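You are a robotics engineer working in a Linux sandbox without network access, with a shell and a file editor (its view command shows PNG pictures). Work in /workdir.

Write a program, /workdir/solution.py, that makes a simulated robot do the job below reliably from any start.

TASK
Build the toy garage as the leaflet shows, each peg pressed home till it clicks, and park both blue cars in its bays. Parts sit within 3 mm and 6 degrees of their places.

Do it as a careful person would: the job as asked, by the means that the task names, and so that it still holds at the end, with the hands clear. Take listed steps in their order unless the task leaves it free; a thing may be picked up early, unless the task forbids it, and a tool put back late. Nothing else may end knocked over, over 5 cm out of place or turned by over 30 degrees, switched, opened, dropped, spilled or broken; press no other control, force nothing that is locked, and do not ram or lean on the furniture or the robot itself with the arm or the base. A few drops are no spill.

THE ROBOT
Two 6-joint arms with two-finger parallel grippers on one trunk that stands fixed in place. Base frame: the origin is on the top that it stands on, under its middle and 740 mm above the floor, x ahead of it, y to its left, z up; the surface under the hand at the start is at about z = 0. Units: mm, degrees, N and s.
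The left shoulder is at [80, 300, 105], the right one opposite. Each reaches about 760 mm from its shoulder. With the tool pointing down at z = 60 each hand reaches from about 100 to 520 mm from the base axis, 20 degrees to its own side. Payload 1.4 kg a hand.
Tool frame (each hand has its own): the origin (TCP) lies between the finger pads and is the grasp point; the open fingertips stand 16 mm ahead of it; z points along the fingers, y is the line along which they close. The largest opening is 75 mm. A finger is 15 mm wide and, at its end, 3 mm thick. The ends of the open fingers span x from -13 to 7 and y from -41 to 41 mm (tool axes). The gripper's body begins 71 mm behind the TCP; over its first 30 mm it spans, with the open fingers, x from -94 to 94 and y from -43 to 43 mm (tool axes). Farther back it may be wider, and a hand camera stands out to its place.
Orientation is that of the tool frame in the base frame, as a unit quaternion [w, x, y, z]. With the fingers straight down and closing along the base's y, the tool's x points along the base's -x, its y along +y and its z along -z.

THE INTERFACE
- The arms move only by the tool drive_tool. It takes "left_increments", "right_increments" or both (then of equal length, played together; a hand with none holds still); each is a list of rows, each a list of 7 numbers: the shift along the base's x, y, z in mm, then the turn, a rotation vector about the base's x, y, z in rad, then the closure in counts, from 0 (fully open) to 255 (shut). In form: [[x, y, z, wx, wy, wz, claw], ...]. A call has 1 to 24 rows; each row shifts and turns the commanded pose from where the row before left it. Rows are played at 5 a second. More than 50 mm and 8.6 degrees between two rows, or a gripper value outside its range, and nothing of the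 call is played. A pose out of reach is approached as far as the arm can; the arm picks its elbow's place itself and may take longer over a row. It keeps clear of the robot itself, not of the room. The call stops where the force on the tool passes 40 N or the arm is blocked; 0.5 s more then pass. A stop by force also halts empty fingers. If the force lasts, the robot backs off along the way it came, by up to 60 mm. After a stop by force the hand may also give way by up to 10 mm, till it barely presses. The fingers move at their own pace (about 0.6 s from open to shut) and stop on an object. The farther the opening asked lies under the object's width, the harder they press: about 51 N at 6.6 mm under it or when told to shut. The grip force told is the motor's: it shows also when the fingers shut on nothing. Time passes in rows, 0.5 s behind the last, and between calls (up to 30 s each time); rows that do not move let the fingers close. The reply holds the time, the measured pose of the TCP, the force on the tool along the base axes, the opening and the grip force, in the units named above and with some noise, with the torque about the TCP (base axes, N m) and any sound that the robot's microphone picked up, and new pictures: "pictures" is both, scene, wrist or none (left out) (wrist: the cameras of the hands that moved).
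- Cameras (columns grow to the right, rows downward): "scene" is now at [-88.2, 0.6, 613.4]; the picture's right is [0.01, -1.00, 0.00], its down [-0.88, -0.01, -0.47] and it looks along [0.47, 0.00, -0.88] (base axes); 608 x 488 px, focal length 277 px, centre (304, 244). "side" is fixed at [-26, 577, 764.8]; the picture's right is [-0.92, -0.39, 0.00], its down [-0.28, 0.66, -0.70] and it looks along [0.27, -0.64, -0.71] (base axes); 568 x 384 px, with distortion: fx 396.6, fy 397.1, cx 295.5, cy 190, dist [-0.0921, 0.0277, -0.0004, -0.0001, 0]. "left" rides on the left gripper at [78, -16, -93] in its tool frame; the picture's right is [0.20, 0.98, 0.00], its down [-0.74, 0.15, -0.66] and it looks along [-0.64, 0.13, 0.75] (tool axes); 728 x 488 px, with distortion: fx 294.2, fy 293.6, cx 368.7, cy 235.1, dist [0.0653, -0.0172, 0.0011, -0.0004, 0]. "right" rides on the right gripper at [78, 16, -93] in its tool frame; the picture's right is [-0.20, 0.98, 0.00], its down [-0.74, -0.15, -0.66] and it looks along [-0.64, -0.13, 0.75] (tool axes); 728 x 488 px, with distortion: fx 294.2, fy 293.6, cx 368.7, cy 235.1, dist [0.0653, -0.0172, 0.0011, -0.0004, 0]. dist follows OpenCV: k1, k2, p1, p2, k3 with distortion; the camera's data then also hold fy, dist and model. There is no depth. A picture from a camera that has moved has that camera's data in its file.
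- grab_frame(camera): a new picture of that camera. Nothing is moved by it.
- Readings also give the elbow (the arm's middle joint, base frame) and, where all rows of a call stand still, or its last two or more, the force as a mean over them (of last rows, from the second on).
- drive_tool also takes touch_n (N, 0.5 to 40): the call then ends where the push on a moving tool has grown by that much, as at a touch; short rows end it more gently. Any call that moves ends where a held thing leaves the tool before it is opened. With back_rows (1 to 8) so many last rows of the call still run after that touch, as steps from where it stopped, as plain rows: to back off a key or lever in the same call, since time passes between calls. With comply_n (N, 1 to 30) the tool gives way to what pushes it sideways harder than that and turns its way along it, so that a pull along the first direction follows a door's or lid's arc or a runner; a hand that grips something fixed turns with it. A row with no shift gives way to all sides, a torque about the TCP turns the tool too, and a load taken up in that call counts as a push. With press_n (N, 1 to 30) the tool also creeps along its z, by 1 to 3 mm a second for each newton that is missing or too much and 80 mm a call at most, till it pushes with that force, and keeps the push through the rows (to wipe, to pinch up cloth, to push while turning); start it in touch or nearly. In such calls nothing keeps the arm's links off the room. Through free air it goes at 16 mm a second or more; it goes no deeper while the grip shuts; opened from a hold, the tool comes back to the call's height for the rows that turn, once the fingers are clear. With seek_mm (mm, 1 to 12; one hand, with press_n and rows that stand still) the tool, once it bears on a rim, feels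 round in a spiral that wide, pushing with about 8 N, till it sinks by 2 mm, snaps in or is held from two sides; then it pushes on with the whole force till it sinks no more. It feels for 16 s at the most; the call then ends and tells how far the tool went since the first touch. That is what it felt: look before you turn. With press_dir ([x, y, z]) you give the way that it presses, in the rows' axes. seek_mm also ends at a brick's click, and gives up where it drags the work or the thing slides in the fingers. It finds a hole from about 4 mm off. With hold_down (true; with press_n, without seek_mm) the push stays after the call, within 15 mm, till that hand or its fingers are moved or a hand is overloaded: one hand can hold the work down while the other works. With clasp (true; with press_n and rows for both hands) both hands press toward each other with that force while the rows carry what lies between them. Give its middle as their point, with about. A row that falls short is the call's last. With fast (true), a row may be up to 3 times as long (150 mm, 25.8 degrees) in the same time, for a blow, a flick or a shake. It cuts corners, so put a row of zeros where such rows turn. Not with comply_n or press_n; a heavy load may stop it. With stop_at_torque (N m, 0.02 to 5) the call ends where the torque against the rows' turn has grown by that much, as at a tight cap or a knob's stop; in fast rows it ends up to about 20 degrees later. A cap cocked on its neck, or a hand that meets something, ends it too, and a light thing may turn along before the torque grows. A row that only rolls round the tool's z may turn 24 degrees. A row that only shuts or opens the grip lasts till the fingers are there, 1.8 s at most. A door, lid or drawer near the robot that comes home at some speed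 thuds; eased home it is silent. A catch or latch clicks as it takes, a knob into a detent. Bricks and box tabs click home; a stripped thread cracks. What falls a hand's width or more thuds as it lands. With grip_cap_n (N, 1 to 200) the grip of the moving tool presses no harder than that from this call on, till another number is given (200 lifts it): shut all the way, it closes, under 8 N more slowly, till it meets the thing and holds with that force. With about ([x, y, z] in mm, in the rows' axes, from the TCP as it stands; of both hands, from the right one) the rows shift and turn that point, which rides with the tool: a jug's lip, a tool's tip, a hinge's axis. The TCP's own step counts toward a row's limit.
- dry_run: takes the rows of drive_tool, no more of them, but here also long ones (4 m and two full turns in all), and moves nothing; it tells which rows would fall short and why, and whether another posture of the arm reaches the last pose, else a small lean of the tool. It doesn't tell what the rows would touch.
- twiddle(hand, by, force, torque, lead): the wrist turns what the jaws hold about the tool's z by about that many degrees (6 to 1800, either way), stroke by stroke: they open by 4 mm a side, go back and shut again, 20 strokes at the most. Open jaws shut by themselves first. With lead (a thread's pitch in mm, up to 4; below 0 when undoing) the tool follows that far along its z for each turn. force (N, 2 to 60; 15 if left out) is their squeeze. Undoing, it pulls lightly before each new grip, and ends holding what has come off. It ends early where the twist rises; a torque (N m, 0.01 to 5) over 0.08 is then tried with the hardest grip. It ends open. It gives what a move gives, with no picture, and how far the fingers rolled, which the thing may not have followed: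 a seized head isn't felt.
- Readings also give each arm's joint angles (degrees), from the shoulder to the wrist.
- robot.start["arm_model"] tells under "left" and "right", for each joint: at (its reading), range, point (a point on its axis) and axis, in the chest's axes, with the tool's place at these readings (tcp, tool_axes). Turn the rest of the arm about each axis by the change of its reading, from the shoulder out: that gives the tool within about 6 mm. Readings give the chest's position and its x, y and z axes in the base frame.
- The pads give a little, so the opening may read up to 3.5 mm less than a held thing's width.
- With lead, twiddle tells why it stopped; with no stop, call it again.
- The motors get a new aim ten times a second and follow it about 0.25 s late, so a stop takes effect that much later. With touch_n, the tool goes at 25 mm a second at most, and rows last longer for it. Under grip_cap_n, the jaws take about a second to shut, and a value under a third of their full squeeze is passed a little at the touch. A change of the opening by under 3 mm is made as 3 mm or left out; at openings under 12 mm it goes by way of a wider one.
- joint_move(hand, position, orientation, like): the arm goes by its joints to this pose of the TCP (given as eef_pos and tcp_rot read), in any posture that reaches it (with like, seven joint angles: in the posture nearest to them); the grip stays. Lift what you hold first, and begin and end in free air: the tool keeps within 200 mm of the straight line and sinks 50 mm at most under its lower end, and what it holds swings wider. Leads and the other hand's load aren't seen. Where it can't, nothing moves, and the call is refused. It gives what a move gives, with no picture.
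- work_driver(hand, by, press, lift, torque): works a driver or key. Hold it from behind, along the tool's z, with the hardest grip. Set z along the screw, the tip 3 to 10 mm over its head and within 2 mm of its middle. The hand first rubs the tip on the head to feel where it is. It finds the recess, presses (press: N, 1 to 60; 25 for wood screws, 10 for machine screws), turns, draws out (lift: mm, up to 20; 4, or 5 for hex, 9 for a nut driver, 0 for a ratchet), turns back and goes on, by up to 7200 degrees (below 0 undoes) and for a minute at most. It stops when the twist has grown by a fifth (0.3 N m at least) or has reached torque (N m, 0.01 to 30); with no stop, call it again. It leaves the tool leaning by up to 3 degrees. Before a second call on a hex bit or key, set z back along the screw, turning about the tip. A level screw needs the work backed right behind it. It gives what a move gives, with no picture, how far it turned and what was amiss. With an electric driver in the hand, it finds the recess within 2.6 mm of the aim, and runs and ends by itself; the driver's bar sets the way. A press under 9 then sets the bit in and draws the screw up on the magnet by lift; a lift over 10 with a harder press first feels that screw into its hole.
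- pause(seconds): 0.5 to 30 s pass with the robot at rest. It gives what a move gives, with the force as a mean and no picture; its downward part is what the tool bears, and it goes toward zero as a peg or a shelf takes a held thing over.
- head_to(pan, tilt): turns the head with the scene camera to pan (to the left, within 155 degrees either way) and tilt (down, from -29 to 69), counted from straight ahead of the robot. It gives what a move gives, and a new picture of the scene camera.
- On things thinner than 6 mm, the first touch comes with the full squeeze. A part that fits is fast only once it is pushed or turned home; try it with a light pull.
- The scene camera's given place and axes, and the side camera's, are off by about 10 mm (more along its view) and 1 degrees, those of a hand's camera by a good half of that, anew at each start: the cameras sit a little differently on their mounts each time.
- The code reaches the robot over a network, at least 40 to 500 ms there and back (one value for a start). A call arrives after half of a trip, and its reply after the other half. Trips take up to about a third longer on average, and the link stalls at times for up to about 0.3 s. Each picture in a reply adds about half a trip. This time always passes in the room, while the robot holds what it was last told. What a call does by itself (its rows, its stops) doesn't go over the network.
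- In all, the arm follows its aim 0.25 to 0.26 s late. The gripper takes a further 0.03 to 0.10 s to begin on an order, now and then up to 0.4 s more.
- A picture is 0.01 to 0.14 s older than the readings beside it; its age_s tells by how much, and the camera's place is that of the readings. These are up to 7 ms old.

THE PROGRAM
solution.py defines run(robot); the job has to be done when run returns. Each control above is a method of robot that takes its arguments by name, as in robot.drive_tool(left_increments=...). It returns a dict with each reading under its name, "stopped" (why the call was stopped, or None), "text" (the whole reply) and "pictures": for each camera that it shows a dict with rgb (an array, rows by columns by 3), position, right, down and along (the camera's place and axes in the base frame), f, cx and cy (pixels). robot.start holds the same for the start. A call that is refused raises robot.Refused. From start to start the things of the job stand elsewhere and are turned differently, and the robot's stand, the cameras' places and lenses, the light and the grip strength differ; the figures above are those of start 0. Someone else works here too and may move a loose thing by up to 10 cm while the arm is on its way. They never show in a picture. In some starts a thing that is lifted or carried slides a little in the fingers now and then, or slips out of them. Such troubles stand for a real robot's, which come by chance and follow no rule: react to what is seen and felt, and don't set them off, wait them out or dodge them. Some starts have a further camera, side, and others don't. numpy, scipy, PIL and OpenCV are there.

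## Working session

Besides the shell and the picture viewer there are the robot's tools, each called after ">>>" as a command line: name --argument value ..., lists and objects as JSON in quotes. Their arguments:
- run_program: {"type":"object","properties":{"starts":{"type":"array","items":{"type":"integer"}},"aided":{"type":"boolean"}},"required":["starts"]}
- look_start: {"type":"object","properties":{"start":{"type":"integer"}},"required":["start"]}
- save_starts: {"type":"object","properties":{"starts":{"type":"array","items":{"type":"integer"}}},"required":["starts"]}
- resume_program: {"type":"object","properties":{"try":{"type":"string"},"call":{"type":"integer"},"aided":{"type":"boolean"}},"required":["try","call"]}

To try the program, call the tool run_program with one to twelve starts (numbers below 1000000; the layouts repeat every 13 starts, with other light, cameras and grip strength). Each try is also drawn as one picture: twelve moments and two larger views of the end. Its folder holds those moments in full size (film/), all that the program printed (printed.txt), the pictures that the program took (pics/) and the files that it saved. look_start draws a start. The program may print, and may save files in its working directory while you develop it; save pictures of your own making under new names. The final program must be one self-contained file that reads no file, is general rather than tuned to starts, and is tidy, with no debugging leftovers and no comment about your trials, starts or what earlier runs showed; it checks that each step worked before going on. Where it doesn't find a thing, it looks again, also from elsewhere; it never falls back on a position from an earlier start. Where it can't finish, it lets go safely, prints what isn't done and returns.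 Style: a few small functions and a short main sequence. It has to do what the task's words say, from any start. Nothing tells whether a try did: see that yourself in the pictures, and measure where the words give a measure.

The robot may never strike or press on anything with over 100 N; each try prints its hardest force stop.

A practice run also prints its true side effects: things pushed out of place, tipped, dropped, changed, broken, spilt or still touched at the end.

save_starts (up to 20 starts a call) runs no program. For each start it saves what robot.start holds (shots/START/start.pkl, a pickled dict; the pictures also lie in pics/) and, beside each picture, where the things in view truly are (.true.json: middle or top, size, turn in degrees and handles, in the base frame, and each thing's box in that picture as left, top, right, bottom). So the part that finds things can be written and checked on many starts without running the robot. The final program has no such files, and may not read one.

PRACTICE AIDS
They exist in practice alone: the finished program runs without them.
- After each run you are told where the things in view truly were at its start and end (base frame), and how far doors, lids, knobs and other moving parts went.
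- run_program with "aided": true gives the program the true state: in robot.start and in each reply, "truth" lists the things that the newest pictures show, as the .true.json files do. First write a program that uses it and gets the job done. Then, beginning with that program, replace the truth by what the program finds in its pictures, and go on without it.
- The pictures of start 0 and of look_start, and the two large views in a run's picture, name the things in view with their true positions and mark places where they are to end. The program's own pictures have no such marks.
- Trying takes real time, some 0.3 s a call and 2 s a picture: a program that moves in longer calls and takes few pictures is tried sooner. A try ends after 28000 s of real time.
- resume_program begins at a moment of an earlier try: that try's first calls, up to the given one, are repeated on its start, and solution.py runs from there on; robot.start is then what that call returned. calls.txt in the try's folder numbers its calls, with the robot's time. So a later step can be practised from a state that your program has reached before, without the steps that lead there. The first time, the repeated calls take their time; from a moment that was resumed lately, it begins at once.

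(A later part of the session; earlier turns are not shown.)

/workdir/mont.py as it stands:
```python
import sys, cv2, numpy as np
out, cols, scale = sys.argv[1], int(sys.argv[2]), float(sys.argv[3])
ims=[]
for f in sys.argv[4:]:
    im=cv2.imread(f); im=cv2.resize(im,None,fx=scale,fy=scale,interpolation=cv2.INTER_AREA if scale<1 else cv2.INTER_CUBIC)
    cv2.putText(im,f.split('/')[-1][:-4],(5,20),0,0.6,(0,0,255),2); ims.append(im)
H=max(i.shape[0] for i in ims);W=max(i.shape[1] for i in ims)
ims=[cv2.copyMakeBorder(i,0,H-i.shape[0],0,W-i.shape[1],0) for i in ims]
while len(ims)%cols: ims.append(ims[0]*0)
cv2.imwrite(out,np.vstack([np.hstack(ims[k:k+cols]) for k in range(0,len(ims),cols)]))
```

View /workdir/tmp/m.png

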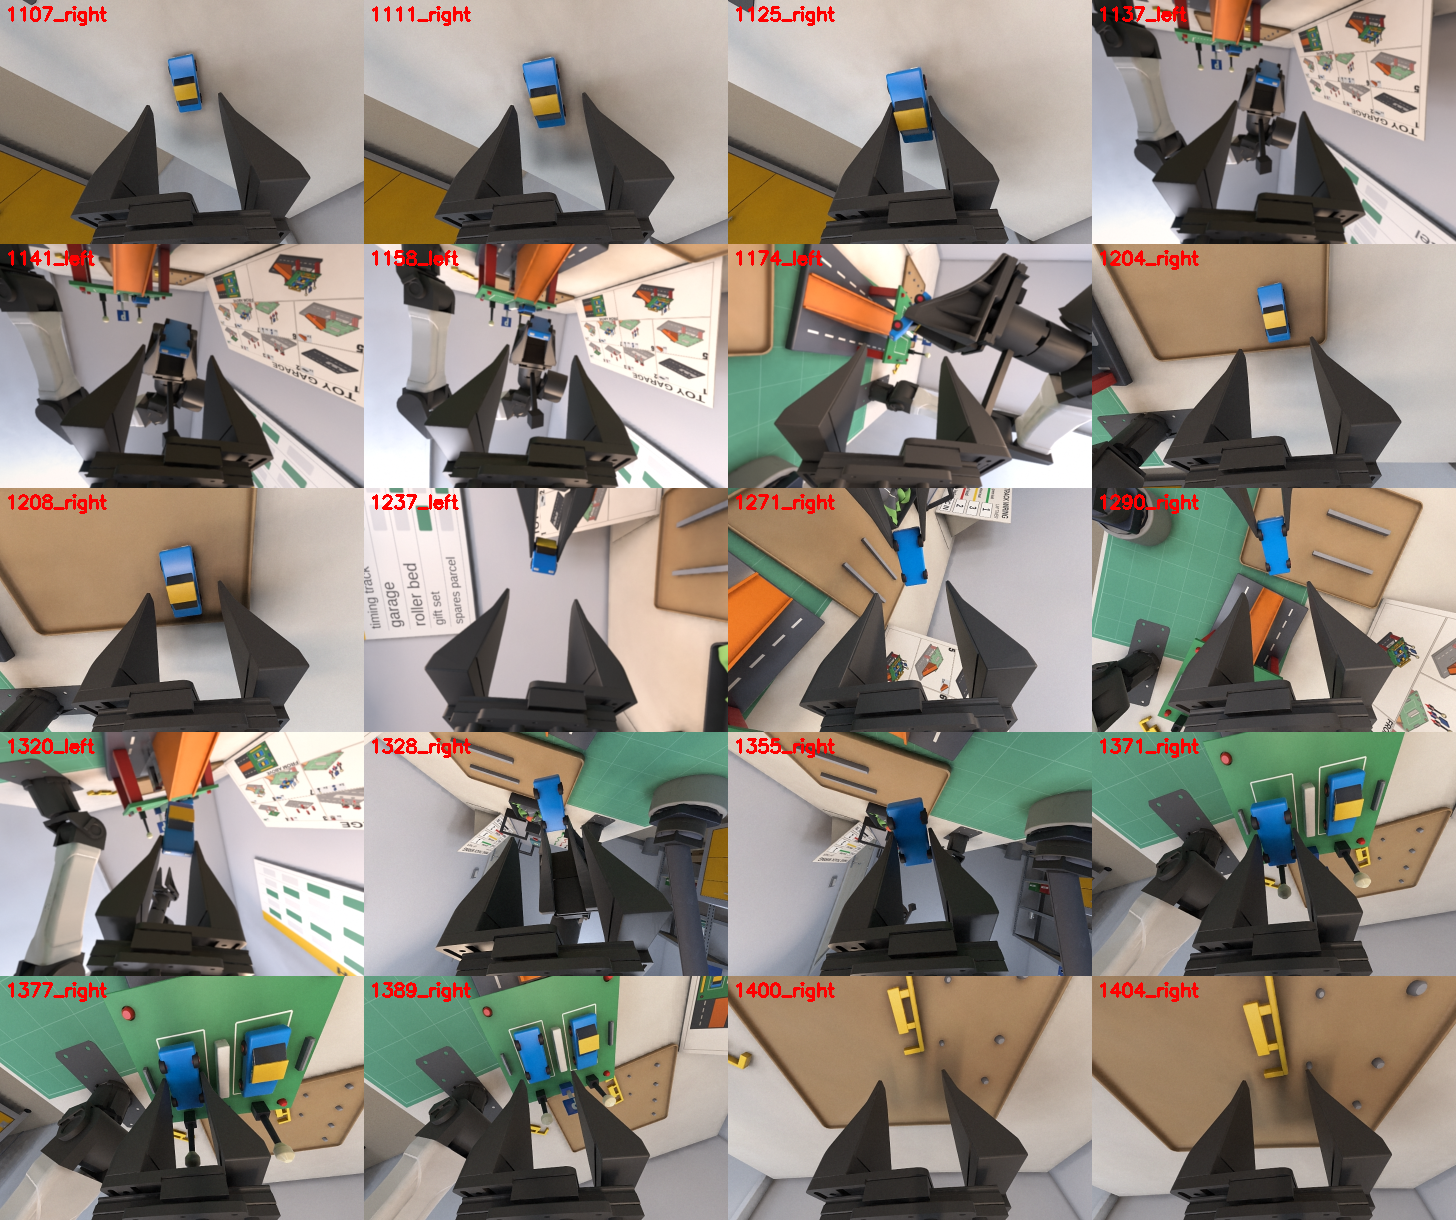

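```bash
cd /workdir && sed -n '1,75p;108,275p' src/d_view.py
```

```text
# ---------------------------------------------------------------- pictures

# The outline of a finger as the hand's camera sees it: up its outer front edge, down its inner back edge.
FINGER = np.array([(6.7, 23.3, -50), (6.8, 17.3, -36), (6.75, 10.2, -19), (6.7, 7.6, -12.8), (6.5, 6.9, -8.4),
                   (6.5, 5.4, 0), (6.7, 2.75, 13.8), (6.2, 2.05, 15.5), (5.8, 0, 14.8), (-4.4, 0, 14.7),
                   (-16.7, 0, 1.25), (-24.8, 0.55, -7.8), (-40.9, 1.65, -25.7), (-55.3, 2.65, -41.6)])


def band(value, a, b, c, d):
    return np.clip(np.minimum((value - a) / (b - a), (d - value) / (d - c)), 0, 1)


def colour_maps(rgb):
    """How well each pixel goes with each of the kit's colours (0 to 255), whatever the light."""
    some = rgb[::4, ::4].reshape(-1, 3).astype(np.float32)
    pale = some[(some.min(1) > 0.7 * some.max(1)) & (some.max(1) > 120)]
    white = np.percentile(pale, 70, axis=0) if len(pale) > 300 else np.full(3, 200)
    smooth = cv2.GaussianBlur(rgb, (0, 0), 0.8).astype(np.float32) / white.astype(np.float32)
    hue, strength, value = cv2.split(cv2.cvtColor(smooth, cv2.COLOR_RGB2HSV))
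    hue = np.where(hue > 320, hue - 360, hue)
    lit = band(value, 0.12, 0.22, 8, 9)
    maps = [band(hue, -30, -15, 11, 18) * band(strength, 0.3, 0.5, 2, 3) * lit,
            band(hue, 11, 17, 44, 52) * band(np.maximum(strength, 1.35 * strength * value), 0.52, 0.62, 8, 9) * lit,
            band(hue, 33, 39, 62, 75) * band(strength, 0.42, 0.56, 2, 3) * lit,
            band(hue, 105, 122, 147, 158) * band(strength, 0.2, 0.35, 2, 3) * lit,
            band(hue, 185, 198, 235, 255) * band(strength, 0.28, 0.45, 2, 3) * lit,
            band(hue, 12, 20, 42, 50) * band(strength, 0.17, 0.27, 0.62, 0.72) * lit,
            band(value, 0.5, 0.78, 8, 9) * band(strength, -2, -1, 0.22, 0.33),
            band(value, 0.25, 0.38, 0.68, 0.88) * band(strength, -2, -1, 0.22, 0.32),
            band(value, -2, -1, 0.35, 0.6) * band(strength * value, -2, -1, 0.12, 0.2), 0 * hue]
    return np.stack([(255 * m).astype(np.uint8) for m in maps])


class View:
    """A picture with the place it was taken from.

    slack: the twist by which the tool was off its reckoned pose; free: how far each pixel sees past the robot.
    """

    def __init__(self, picture, arm=None, balls=None):
        self.rgb, self.arm = picture['rgb'], arm
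        self.focal = np.array([picture['f'], picture.get('fy', picture['f'])], np.float32)
        self.middle = np.array([picture['cx'], picture['cy']], np.float32)
        self.distortion = np.array(picture.get('dist', np.zeros(5)), np.float32)
        self.colours = colour_maps(self.rgb)
        self.free = np.pad(np.full(np.subtract(self.rgb.shape[:2], 10), 2000, np.uint16), 5)
        if arm:
            self.q, self.gap, self.balls = arm.lagging, arm.gap, balls
            self.place()
            self.mask_robot()
        else:
            self.pose = shift(*picture['position'])
            self.pose[:3, :3] = np.c_[picture['right'], picture['down'], picture['along']]

    def place(self, slack=(0, 0, 0, 0, 0, 0)):
        self.slack, self.tool = slack, self.arm.frames(self.q)[-1] @ twist(slack)
        self.pose = self.tool @ self.arm.camera

    def pixel(self, points):
        """Where points given in the camera's axes show."""
        depth = np.maximum(points[..., Z], 1)
        x, y = points[..., X] / depth, points[..., Y] / depth
        k1, k2, p1, p2, _ = self.distortion
        r = np.minimum(x * x + y * y, 3)
        gain = 1 + r * (k1 + r * k2) + 2 * (p1 * y + p2 * x)
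        return np.stack([x * gain + p2 * r, y * gain + p1 * r], -1) * self.focal + self.middle

    def index(self, points):
        """Row and column for points in the camera's axes; what is out of view lands on the border."""
        pixels = self.pixel(points) + 0.5
        return (np.clip(pixels[..., 1], 0, self.free.shape[0] - 1).astype(np.int32),
                np.clip(pixels[..., 0], 0, self.free.shape[1] - 1).astype(np.int32))

    def shows(self, points):
        points = apply(inv(self.pose), points)
        cv2.rectangle(self.free, (0, 0), np.subtract(self.free.shape[::-1], 1), 0, 9)

    def sees(self, part):
        """The part's pose in the camera's axes."""
        return inv(self.arm.camera) @ part.place if self.arm and part.carrier is self.arm else inv(self.pose) @ part.pose

    def profiles(self, image, pixels, normals, steps):
        spots = (pixels[:, None] + normals[:, None] * steps[:, None]).astype(np.float32)
        return cv2.remap(image, spots[..., 0], spots[..., 1], cv2.INTER_LINEAR).astype(np.float32)

    def edges(self, pixels, normals, colours, reach):
        """How far along its normal the edge lies for each sample, and how clear it is (0 to 1)."""
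        steps, sideways = np.arange(-reach - 1.5, reach + 1.6, 0.5), normals @ [[0, -1], [1, 0]]
        shades = sum(self.profiles(self.rgb, pixels + k * sideways, normals, steps) for k in (-1, 0, 1)) / 3
        slope = norm(shades[:, 3:] - shades[:, :-3])
        fading = np.zeros_like(slope)
        for colour in np.unique(colours):
            own = self.profiles(self.colours[colour], pixels[colours == colour], normals[colours == colour], steps)
            fading[colours == colour] = (own[:, :-3] - own[:, 3:]) / 255
        steps, before, here, after = steps[1:-4] + 0.75, slope[:, :-2], slope[:, 1:-1], slope[:, 2:]
        merit = np.sqrt(here) * np.clip(1 + 4 * fading[:, 1:-1], 0, 2) * np.exp(-(steps / reach) ** 2)
        merit *= (here > before) & (here >= after) & (here > 7)
        best = np.arange(len(pixels)), merit.argmax(1)
        fine = 0.25 * (before - after)[best] / np.minimum((before - 2 * here + after)[best], -1e-3)
        return steps[best[1]] + np.clip(fine, -0.5, 0.5), np.minimum(1, here[best] / 45) * (merit[best] > 0)


def visible_edges(view, part, others=()):
    """The part's edge samples that the view shows: points and directions in the camera's axes, pointing so
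    that the part lies on their left; their colours; and how far to trust them (1 on a plain outline)."""
    shape, pose = part.shape, view.sees(part)
    eye = inv(pose)[:3, 3]
    sight = unit(eye - shape.points)
    facing1, facing2 = (shape.face1 * sight).sum(1), (shape.face2 * sight).sum(1)
    fold, outline = (shape.face1 * shape.face2).sum(1), facing1 * facing2 < 0
    across = unit(np.cross(shape.along, sight))
    flip = np.sign((across * shape.outward).sum(1))[:, None]
    bulge = np.where(outline[:, None], across * flip, shape.outward)
    points = apply(pose, shape.points + shape.bevel[:, None] * (bulge - (shape.face1 + shape.face2) / (1 + fold[:, None])))
    crease = (np.minimum(facing1, facing2) > 0.15) & (fold < 0.8) & ~shape.painted
    k = np.flatnonzero((outline | crease) & ~shape.seam & (view.free[view.index(points)] > abs(points[:, Z])))
    k = k[~shape.solids.hides(shape.points[k], eye)]
    for other in others:
        local = inv(view.sees(other))
        ray = unit(apply(pose, shape.centre))
        near = norm(np.cross(apply(view.sees(other), other.shape.centre), ray)) < other.shape.radius + shape.radius
        if other is not part and near and len(k):
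            k = k[~other.shape.solids.hides(apply(local, points[k]), local[:3, 3])]
    grazing = (np.maximum(facing1, facing2) < 0.22) & (fold < 0.8)
    trust = np.where(outline, np.where(grazing, 0.1, 1), 0.4)
    return points[k], (shape.along * flip)[k] @ pose[:3, :3].T, np.where(outline, shape.colour, GREY)[k], trust[k]


class Sighting:
    """The edges found in one view near where a part's edges are expected."""

    def __init__(self, view, part, others, reach):
        self.view, self.part, self.count, self.closeness = view, part, 0, np.zeros(2)
        points, along, colours, trust = visible_edges(view, part, others)
        if len(points) >= 8:
            pixels = view.pixel(points)
            self.normals = unit(view.pixel(points + 0.1 * along) - pixels) @ [[0, 1], [-1, 0]]
            offsets, clear = view.edges(pixels, self.normals, colours, reach)
            self.points, self.found = apply(inv(view.sees(part)), points), pixels + self.normals * offsets[:, None]
            self.weights = clear * trust * min(1, 60 / len(points)) / 0.3 ** 2
            stakes = np.where(colours == GREY, 0.5, 1) * norm(np.cross(along, unit(points)))
            self.closeness = np.array([stakes @ ((clear > 0) / (1 + (offsets / 1.5) ** 2)), stakes.sum()])
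            self.count, self.hits = (trust == 1).sum(), ((trust == 1) & (clear > 0) & (abs(offsets) < 1)).sum()

    def equations(self, tolerance):
        """Misses in pixels, their weights, and their change with a motion of the part about the world's origin."""
        view = self.view
        points = apply(view.sees(self.part), self.points)
        misses = ((view.pixel(points) - self.found) * self.normals).sum(1)
        slopes = np.stack([((view.pixel(points + 0.01 * e) - self.found) * self.normals).sum(1) - misses
                           for e in np.eye(3)], 1) / 0.01 @ view.pose[:3, :3].T
        weights = self.weights / (1 + (misses / tolerance) ** 2) ** 1.5
        return misses, weights, np.c_[slopes, np.cross(apply(view.pose, points), slopes)]


SLACK = np.array([0.6, 0.6, 0.6, 0.15, 0.15, 0.15])
FIXED = np.full(6, 0.05)
ARM_ERRORS = np.array([12, 12, 12, 1, 1, 0.01, 1.5, 1.5, 2, 4, 3, 4, 0.2, 0.2, 0.3, 0.15, 0.15, 0.15])


def adjust(views, doubts, others=(), reaches=(4, 2.5, 2), arms=(), slack=SLACK):
    """Fits parts, the views' slack and the errors of the given arms to the edges in the views.

    doubts gives each part's spread as a twist about its middle, in its carrier's axes.
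    Returns for each part the share of its outline that was found, and the number of samples looked for.
    """
    blocks = {**{view: slack for view in views}, **doubts, **{arm: ARM_ERRORS for arm in arms}}
    ends = np.cumsum([len(spread) for spread in blocks.values()])
    slot = {thing: np.arange(end - len(blocks[thing]), end) for thing, end in zip(blocks, ends)}
    prior = np.concatenate(list(blocks.values())).astype(float) ** -2
    state = np.concatenate([v.slack for v in views] + [np.zeros(6 * len(doubts))] + [arm.errors for arm in arms])
    before = {part: part.place for part in doubts}
    pivot = {part: shift(*apply(before[part], part.shape.centre)) for part in doubts}

    def motions(view, part):
        links = {}
        for moved in (thing for thing in (part, part.carrier) if thing in doubts):
            frame = view.tool if moved.carrier is view.arm else moved.pose @ inv(moved.place)
            links[moved] = adjoint(frame @ pivot[moved] @ shift(*state[slot[moved]][:3]))
        if part.carrier is not view.arm:
            links[view] = -adjoint(view.tool)
            if view.arm in arms:
                joints = [adjoint(f)[:, 3 + axis] for f, axis in zip(view.arm.frames(view.q), JOINT_AXES)]
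                links[view.arm] = np.c_[-adjoint(view.arm.foot), -np.array(joints).T, links[view]]
        return np.concatenate([slot[thing] for thing in links]), np.hstack(list(links.values()))

    for reach in reaches:
        sightings = [s for s in (Sighting(v, p, others, reach) for v in views for p in doubts) if s.count]
        for tolerance in (reach / 2, reach / 3, max(reach / 5, 0.5)):
            matrix, pull = np.diag(prior), prior * state
            for sighting in sightings:
                misses, weights, slopes = sighting.equations(tolerance)
                k, links = motions(sighting.view, sighting.part)
                matrix[np.ix_(k, k)] += links.T @ (slopes.T * weights @ slopes) @ links
                pull[k] += links.T @ (slopes.T * weights @ misses)
            state = state - np.linalg.solve(matrix, pull)
            for arm in arms:
                arm.errors = state[slot[arm]]
            for view in views:
                view.place(state[slot[view]])
            for part in doubts:
                part.place = pivot[part] @ twist(state[slot[part]]) @ inv(pivot[part]) @ before[part]
    tally = {part: np.sum([(s.hits, s.count) for s in sightings if s.part is part] + [(0, 0)], 0) for part in doubts}
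    return {part: (hits / max(count, 1), count) for part, (hits, count) in tally.items()}


def find_camera(arm, views):
    """Finds how the camera sits on its mount, from the outline of the open fingers."""
    along = np.concatenate([k + (np.arange(n) + 0.5) / n for k, n in enumerate([8, 8, 3, 3, 4, 5, 3, 3, 2, 4, 4, 6, 5])])
    sides = np.repeat(BOTH, len(along))[:, None]
    points, ahead = ((np.tile(np.stack([np.interp(t, range(len(FINGER)), c) for c in FINGER.T], 1), (2, 1))
                      + [0, views[0].gap / 2, 0]) * np.c_[sides ** 2, sides, sides ** 2] for t in (along, along + 0.01))
    lens, nominal, spread = views[0], arm.mount, np.array([8, 8, 8, 0.5, 0.5, 0.5])

    def project(six, what=points):
        return lens.pixel(apply(inv(nominal @ twist(six)), what))

    normals = unit(project(np.zeros(6), ahead) - project(np.zeros(6))) @ [[0, 1], [-1, 0]] * sides
    tries = np.mgrid[-14:15:2, -14:15:2, -24:25:3, :1, :1, :1].reshape(6, -1).T
    shade = np.clip(np.mean([view.rgb.max(2) for view in views], 0), 70, 130).astype(np.float32)
    spots = project(tries).astype(np.float32)
    outside, inside = (cv2.remap(shade, spots + np.float32(k * normals), None, cv2.INTER_LINEAR) for k in (4, -4))
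    six = tries[(outside - inside).mean(1).argmax()].astype(float)
    for reach in (8, 6, 4, 3, 2, 2):
        pixels = project(six)
        offsets, clear = np.hstack([view.edges(pixels, normals, np.full(len(pixels), DARK), reach) for view in views])
        slopes = np.tile(np.stack([((project(six + 0.01 * e) - pixels) * normals).sum(1) / 0.01 for e in np.eye(6)], 1),
                         (len(views), 1))
        change = np.zeros(6)
        for tolerance in (reach / 2, reach / 3, reach / 5):
            weighted = slopes.T * clear / (1 + ((slopes @ change - offsets) / tolerance) ** 2) ** 1.5
            change = np.linalg.solve(weighted @ slopes + np.diag(spread ** -2.0), weighted @ offsets - six / spread ** 2)
        six += change
    if ((abs(offsets) < 1) & (clear > 0)).mean() < 0.5:
        raise Trouble(f'the {arm.name} camera does not show its fingers')
    arm.mount = nominal @ twist(six)
    for view in views:
        view.place()
        view.mask_robot()
```

```bash
cd /workdir && cat src/e_find.py; sed -n '/^def missing/,/^def search/p' src/h_survey.py
```

```text
# ---------------------------------------------------------------- finding parts

def overlap(view, shape, poses, count, margin):
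    """For poses in the camera's axes: how well the outline borders on its colours, and how much of it is in view."""
    rot, place = poses[:, :3, :3], poses[:, None, :3, 3]
    middle = apply(poses, shape.centre)
    sight = -(middle[:, None] @ rot)[:, 0]
    k = shape.outlines[(sight @ SIGHTS.T).argmax(1), :count]
    across = np.cross(shape.along[k], unit(sight)[:, None])
    across /= np.copysign(np.maximum(norm(across), 0.2), (across * shape.outward[k]).sum(-1))[..., None]
    points, across = (v @ np.swapaxes(rot, 1, 2) for v in (shape.points[k], across))
    margin = np.maximum(margin, 1.6 * middle[:, Z:] / view.focal[0])
    inner = view.index(points + place - across * np.minimum(margin, shape.depth[k])[..., None])
    outer = view.index(points + place + across * margin[..., None])
    fit = view.colours[(shape.colour[k], *inner)] / 255 * (1 - view.colours[(shape.colour[k], *outer)] / 400)
    weight = (view.free[inner] > middle[:, Z:]) * (200 / np.maximum(norm(middle), 200)[:, None]) ** 2 / count
    return np.array([(fit * weight).sum(1), weight.sum(1)])


def match(views, shape, poses, count, margin):
    """How well the shape fits the views in each of these poses (0 to 1)."""
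    sums, keys = np.zeros((2, len(poses))), apply(poses, shape.key)
    for view in views:
        k = np.flatnonzero(view.covers(keys) if count < 50 else np.ones(len(poses)))
        for some in np.array_split(k, len(k) * count // 60000 + 1) if len(k) else ():
            sums[:, some] += overlap(view, shape, inv(view.pose) @ poses[some], count, margin)
    return sums[0] / (sums[1] + 0.02)


def coverage(views, part):
    """How well the part's main colour fills its silhouette without spilling over it (0 to 1)."""
    both, either = 0, 1
    for view in views:
        pose, inside = view.sees(part), np.zeros(view.free.shape, np.uint8)
        for corners in part.shape.tinted:
            pixels = np.clip(view.pixel(apply(pose, corners)), -3000, 3000)
            cv2.fillConvexPoly(inside, cv2.convexHull(np.int32(pixels.round())), 1)
        depth = apply(pose, part.shape.centre)[Z]
        near = cv2.distanceTransform(1 - inside, cv2.DIST_L2, 3) * depth < 0.3 * part.shape.radius * view.focal[0]
        near &= view.free > depth
        tint, inside = view.colours[part.shape.tint][near] / 255, inside[near]
        both, either = both + tint @ inside, either + np.maximum(tint, inside).sum()
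    return both / either


def copies(views):
    return [copy.copy(view) for view in views]


def facing(views, part, most=4):
    """The views that show the part best."""
    points = apply(part.pose, part.shape.points[:40])
    merits = [view.shows(points).mean() / norm(view.pose[:3, 3] - part.centre) ** 2 for view in views]
    return [views[k] for k in np.argsort(merits)[::-1][:most] if merits[k] > 0.1 * max(merits)]


def climb(score, spread, margins, count=120):
    """The twist of about that spread with the best score(twists as poses, margin), by ever narrower sampling."""
    rng, mean, scatter = np.random.default_rng(0), np.zeros(6), np.diag(np.square(spread))
    for margin in margins:
        tries = rng.multivariate_normal(mean, scatter, count)
        tries[0] = mean
        best = tries[np.argsort(-score(twist(tries), margin))[:count // 8]]
        mean, scatter = best.mean(0), 0.25 * scatter + 0.75 * np.cov(best.T)
    return mean


def align(view, parts, spread):
    """Corrects a view's pose roughly, by the parts that it shows. Returns how well they fit then."""
    pivot = shift(*np.mean([part.centre for part in parts], 0))

    def score(moves, margin):
        fit, seen = sum(overlap(view, p.shape, inv(pivot @ moves @ inv(pivot) @ view.pose) @ p.pose, 160 // len(parts),
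                                margin) * p.shape.radius for p in parts)
        return fit / (seen + 3)

    move = twist(climb(score, spread, np.geomspace(max(spread[X], 2), 1.5, 14), 320))
    fit = score(move[None], 1.5)[0]
    slack = inv(view.arm.frames(view.q)[-1]) @ pivot @ move @ inv(pivot) @ view.tool
    view.place(np.r_[slack[:3, 3], rotvec(slack)])
    return fit


def snap(views, part, spread, margin, effort=1):
    """A copy of the part, moved roughly onto its colours in the views, with how well it fits there."""
    views, pivot = facing(views, part), shift(*part.centre)
    local = inv(pivot) @ part.pose
    move = climb(lambda moves, width: match(views, part.shape, pivot @ moves @ local, 80, width),
                 spread, np.geomspace(margin, 1.2, 7 * effort), 56 * effort ** 2)
    pose = pivot @ twist(move) @ local
    return match(views, part.shape, pose[None], 160, 1.2)[0], Part(part.shape, pose)


def guesses(views, part, spread):
    """A few unlike places near a part's present one, where it fits its colours best."""
    pivot, frame = shift(*apply(part.place, part.shape.centre)), part.pose @ inv(part.place)
    moves = np.random.default_rng(0).normal(size=(2500, 6)) * 2 * spread * (spread >= 3)
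    places = pivot @ twist(moves) @ inv(pivot) @ part.place
    for count, margin in ((50, 2), (160, 1.2)):
        places = places[np.argsort(-match(views, part.shape, frame @ places, count, margin))[:300]]
    for _ in range(3):
        if len(places):
            yield places[0]
            places = places[distance_between(part.shape, places[0], places) > 5]


def track(views, part, doubts, spread, others):
    """Fits a part where it was, or nearby if it clearly fits better there. Returns how well it fits (0 to 1)."""
    others, fits = [other for other in others if other is not part], []
    for place, reaches in [(part.place, (3, 2, 2)), (part.place, (8, 5, 3, 2)),
                           *[(place, (6, 4, 2, 2)) for place in guesses(views, part, spread)]]:
        trial = copy.copy(part)
        trial.place = place
        adjust(copies(views), {trial: spread if fits else doubts}, others, reaches, slack=FIXED)
        found, sought = sum(Sighting(view, trial, others, 2).closeness for view in views)
        fits.append((found / max(sought, 25) - 0.07 * bool(fits), found / sought if sought > 12 else 1, trial.place))
    dbg('      track', part.shape.name, np.round([f[0] for f in fits], 2), six(max(fits, key=lambda fit: fit[0])[2] @ inv(part.place)))  #dbg
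    _, fit, part.place = max(fits, key=lambda fit: fit[0])
    return fit


def votes(views, colour, points):
    """How many views show that colour at each of the points, and how many show it at all."""
    tinted, seen = np.zeros(len(points)), np.full(len(points), 0.1)
    for view in views:
        shown = view.covers(points)
        tinted += view.colours[colour][view.index(apply(inv(view.pose), points))] / 255 * shown
        seen += shown
    return tinted, seen


def candidates(views, shape, low, high, floor, taken=(), most=6):
    """The likeliest parts of a kind at that height between two corners (x, y), so many for each way it can rest."""
    step, found = max(2.5, shape.radius / 14), []
    cells = np.mgrid[low[X]:high[X]:step, low[Y]:high[Y]:step, floor:floor + 1].reshape(3, -1).T
    for rest in shape.rests:
        keys = cells + apply(rest, shape.key)
        tinted, seen = votes(views, shape.tint, keys)
        k = np.flatnonzero(tinted / seen > 0.5)
        for part in taken:
            k = k[part.shape.solids.distance(apply(inv(part.pose), keys[k])) > 2]
        k = k[np.argsort(-(tinted / (seen + 1))[k])[:2500]]
        upright = abs(rest[Z, Z]) > 0.999
        yaws = np.arange(0, 360 / (len(shape.turns) if upright else 1), np.clip(350 / shape.radius, 4, 12))
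        poses = (shift(*cells[k].T)[:, None] @ turn(Z, yaws) @ rest).reshape(-1, 4, 4)
        for count, kept in ((10, 3000), (40, 500)):
            poses = poses[np.argsort(-match(views, shape, poses, count, step))[:kept]] if len(poses) else poses
        for _ in range(most):
            if len(poses):
                found.append(snap(views, Part(shape, poses[0]), [step, step, step * 0.7, 0, 0, 5], step))
                poses = poses[distance_between(shape, poses[0], poses) > 3 * step + 2]
    return sorted(found, key=first, reverse=True)


def leaning(views, found):
    """Other poses for parts that were found lying flat: after a fall they may lean on an edge."""
    others = []
    for count, scale in ((None, 1), (4, 0.5)):
        for score, part in sorted(found + others, key=first, reverse=True)[:count]:
            if score > 0.15:
                reach = scale * part.shape.radius / 8
                others.append(snap(views, part, np.r_[[reach] * 3, scale * np.array([15, 15, 10])], 1.15 * reach, 2))
    return others


def right_way_round(views, part):
    """Turns a plate that looks nearly alike both ways so that its pegs and paint lie where the views show them."""
    def agreement(pose):
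        total, spots = 0, apply(pose, part.shape.middles)
        for view in views:
            shades = view.colours[(slice(None), *view.index(apply(inv(view.pose), spots)))] / 255
            shades[GREY] = 1 - shades[part.shape.tint]
            total += ((shades[part.shape.tints, range(len(spots))] - 0.5) * view.shows(spots) * part.shape.stakes).sum()
        return total

    part.place = max(part.place, part.place @ turn(Z, 180), key=agreement)


def distance_between(shape, pose, others):
    """How far a corner of the part moves at most from the pose to the others, as far as one can tell."""
    return np.min([norm(apply(others, shape.box) - apply(pose @ same, shape.box)).max(-1) for same in shape.turns], 0)


def missing(bench):
    counts = {shape: count - sum(part.shape is shape for part in bench.parts) for shape, count in KIT.items()}
    return {shape: count for shape, count in counts.items() if count > 0}


def clash(part, other):
    """Whether the two would be in each other."""
    inner = part.shape.points - part.shape.outward * part.shape.depth[:, None]
    return (other.shape.solids.distance(apply(inv(other.pose) @ part.pose, inner)) < 0.5).mean() > 0.1


def floors_at(bench, shape, low, high):
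    """The heights at which a part of that kind may rest between two corners."""
    plates = [part for part in bench.parts if part.shape in (BASE, DECK) and shape not in (BASE, DECK)
              and (abs(part.centre[:2] - (low + high) / 2) < (high - low) / 2 + 100).all()]
    return [2, *[14] * (shape is DECK), *[apply(part.pose, part.shape.key)[Z] + 1.5 for part in plates]]


def spot(bench, views, shape, low, high, floors, witnesses=2, least=0.66, fallen=False):
    """Adds to the bench those missing parts of a kind that enough views bear out. Returns the doubtful ones."""
    options, doubtful = [], []
    for floor in floors:
        found = candidates(views, shape, low, high, floor, bench.parts, 2 * missing(bench)[shape] + 3)
        for k, (score, part) in enumerate(found + leaning(views, found if fallen else [])):
            if score > 0.3:
                near = copies(facing(views, part))
                if shape in (BASE, DECK):
                    right_way_round(near, part)
                if k >= len(found):
                    adjust(near, {part: FALLEN}, bench.parts, (9, 6, 4))
                share, _ = adjust(near, {part: LOOSE}, bench.parts, slack=2 * SLACK)[part]
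                sightings = [Sighting(view, part, bench.parts, 2) for view in near]
                clear = sum(s.count > 30 and s.hits > least * s.count for s in sightings)
                odd = 0.1 * (k >= len(found)) + max(-3 - part.lowest, 0) / 20
                options.append((score + share + 2 * coverage(near, part) - odd, score, share, clear, part))
                part.quality = (*options[-1][:4], coverage(near, part))  #dbg
    for _, score, share, clear, part in sorted(options, key=first, reverse=True):
        if shape in missing(bench) and not any(clash(part, other) for other in bench.parts + doubtful):
            if clear >= witnesses and share > least:
                bench.parts.append(part)
            elif clear and score > 0.4:
                doubtful.append(part)
    return doubtful if shape in missing(bench) else []


def spot_trays(bench, views, low, high):
    """Adds the trays to the bench, so that the fingers keep off their rims."""
    cells = np.mgrid[low[X]:high[X]:2, low[Y]:high[Y]:2, 9:10].transpose(1, 2, 3, 0)
    tinted, seen = votes(views, BROWN, cells.reshape(-1, 3))
    brown = cv2.morphologyEx(np.uint8(tinted / seen > 0.55).reshape(cells.shape[:2]), cv2.MORPH_OPEN, np.ones((2, 2)))
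    for blob in cv2.findContours(cv2.dilate(brown, np.ones((7, 7))), cv2.RETR_EXTERNAL, cv2.CHAIN_APPROX_SIMPLE)[0]:
        middle, sides, angle = cv2.minAreaRect(np.float32(low + 2 * blob[:, 0, ::-1] - 1))
        frame, options = shift(*middle) @ turn(Z, angle + 90 * (sides[0] < sides[1])), []
        for shape in TRAYS:
            spare = np.sort(sides)[::-1] - 12 - shape.size[:2]
            for corner in np.array(block(*spare, 0, 0)[::2]) if abs(spare - 20).max() < 45 else ():
                part = Part(shape, frame @ shift(*corner))
                options.append((adjust(copies(views), {part: FLAT}, bench.parts, (6, 3, 2), slack=FIXED)[part][0], part))
        if options:
            bench.parts.append(max(options, key=lambda pair: pair[0])[1])
            dbg('  tray', six(bench.parts[-1].place), np.round([o[0] for o in options], 2))  #dbg


def calibrate(bench, views):
    """Finds the arms' errors, first from the base alone, then also from the parts to both sides of it."""
    base = bench.base
    for arm in bench.arms:
        find_camera(arm, [view for view in views if view.arm is arm])
    whole = [view for view in views if view.shows(apply(base.pose, BASE.points)).mean() > 0.55
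             and norm(view.pose[:3, 3] - base.centre) < 420]
    whole = [view for view in whole if align(view, [base], [15, 15, 15, 2, 2, 3]) > 0.55]
    if any(sum(view.arm is arm for view in whole) < 2 for arm in bench.arms):
        raise Trouble("the hands' cameras do not show the base")
    adjust(whole, {base: FLAT}, (), (8, 5, 3, 2), bench.arms)
    for view in views:
        view.place(view.slack)
    for shape, floor in ((DECK, 14), (PILLAR, 2), (CAR, 2), (RAIL, 2)):
        spot(bench, views, shape, base.centre[:2] - 480, base.centre[:2] + 480, [floor], 1, 0.55)
    refine(bench, views, (8, 6, 4, 3, 2))
    bench.parts = [base]


def refine(bench, views, reaches):
    adjust(views, {part: FLAT if part is bench.base else LOOSE for part in bench.parts}, bench.parts, reaches, bench.arms)


def search(bench, views, near, doubtful=()):
```

```bash
cd /workdir/runs/036_start102/pics && L=$(ls *.png | sort -n | awk -F_ '$1>1595' | tr '\n' ' '); echo $L; python /workdir/mont.py /workdir/tmp/m.png 4 0.5 $(ls *.png | sort -n | awk -F_ '$1>1595' | tail -16)
```

```text
1597_right.png 1601_right.png 1617_right.png 1624_right.png 1628_right.png 1638_right.png 1659_left.png 1665_left.png 1673_right.png 1681_left.png 1694_right.png 1698_right.png 1714_right.png 1720_right.png 1726_left.png 1730_left.png 1752_left.png 1756_left.png 1764_right.png 1775_left.png 1781_right.png 1785_right.png 1805_right.png 1811_left.png 1817_left.png 1819_right.png 1823_left.png 1825_right.png 1839_right.png 1847_right.png 1857_left.png
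```

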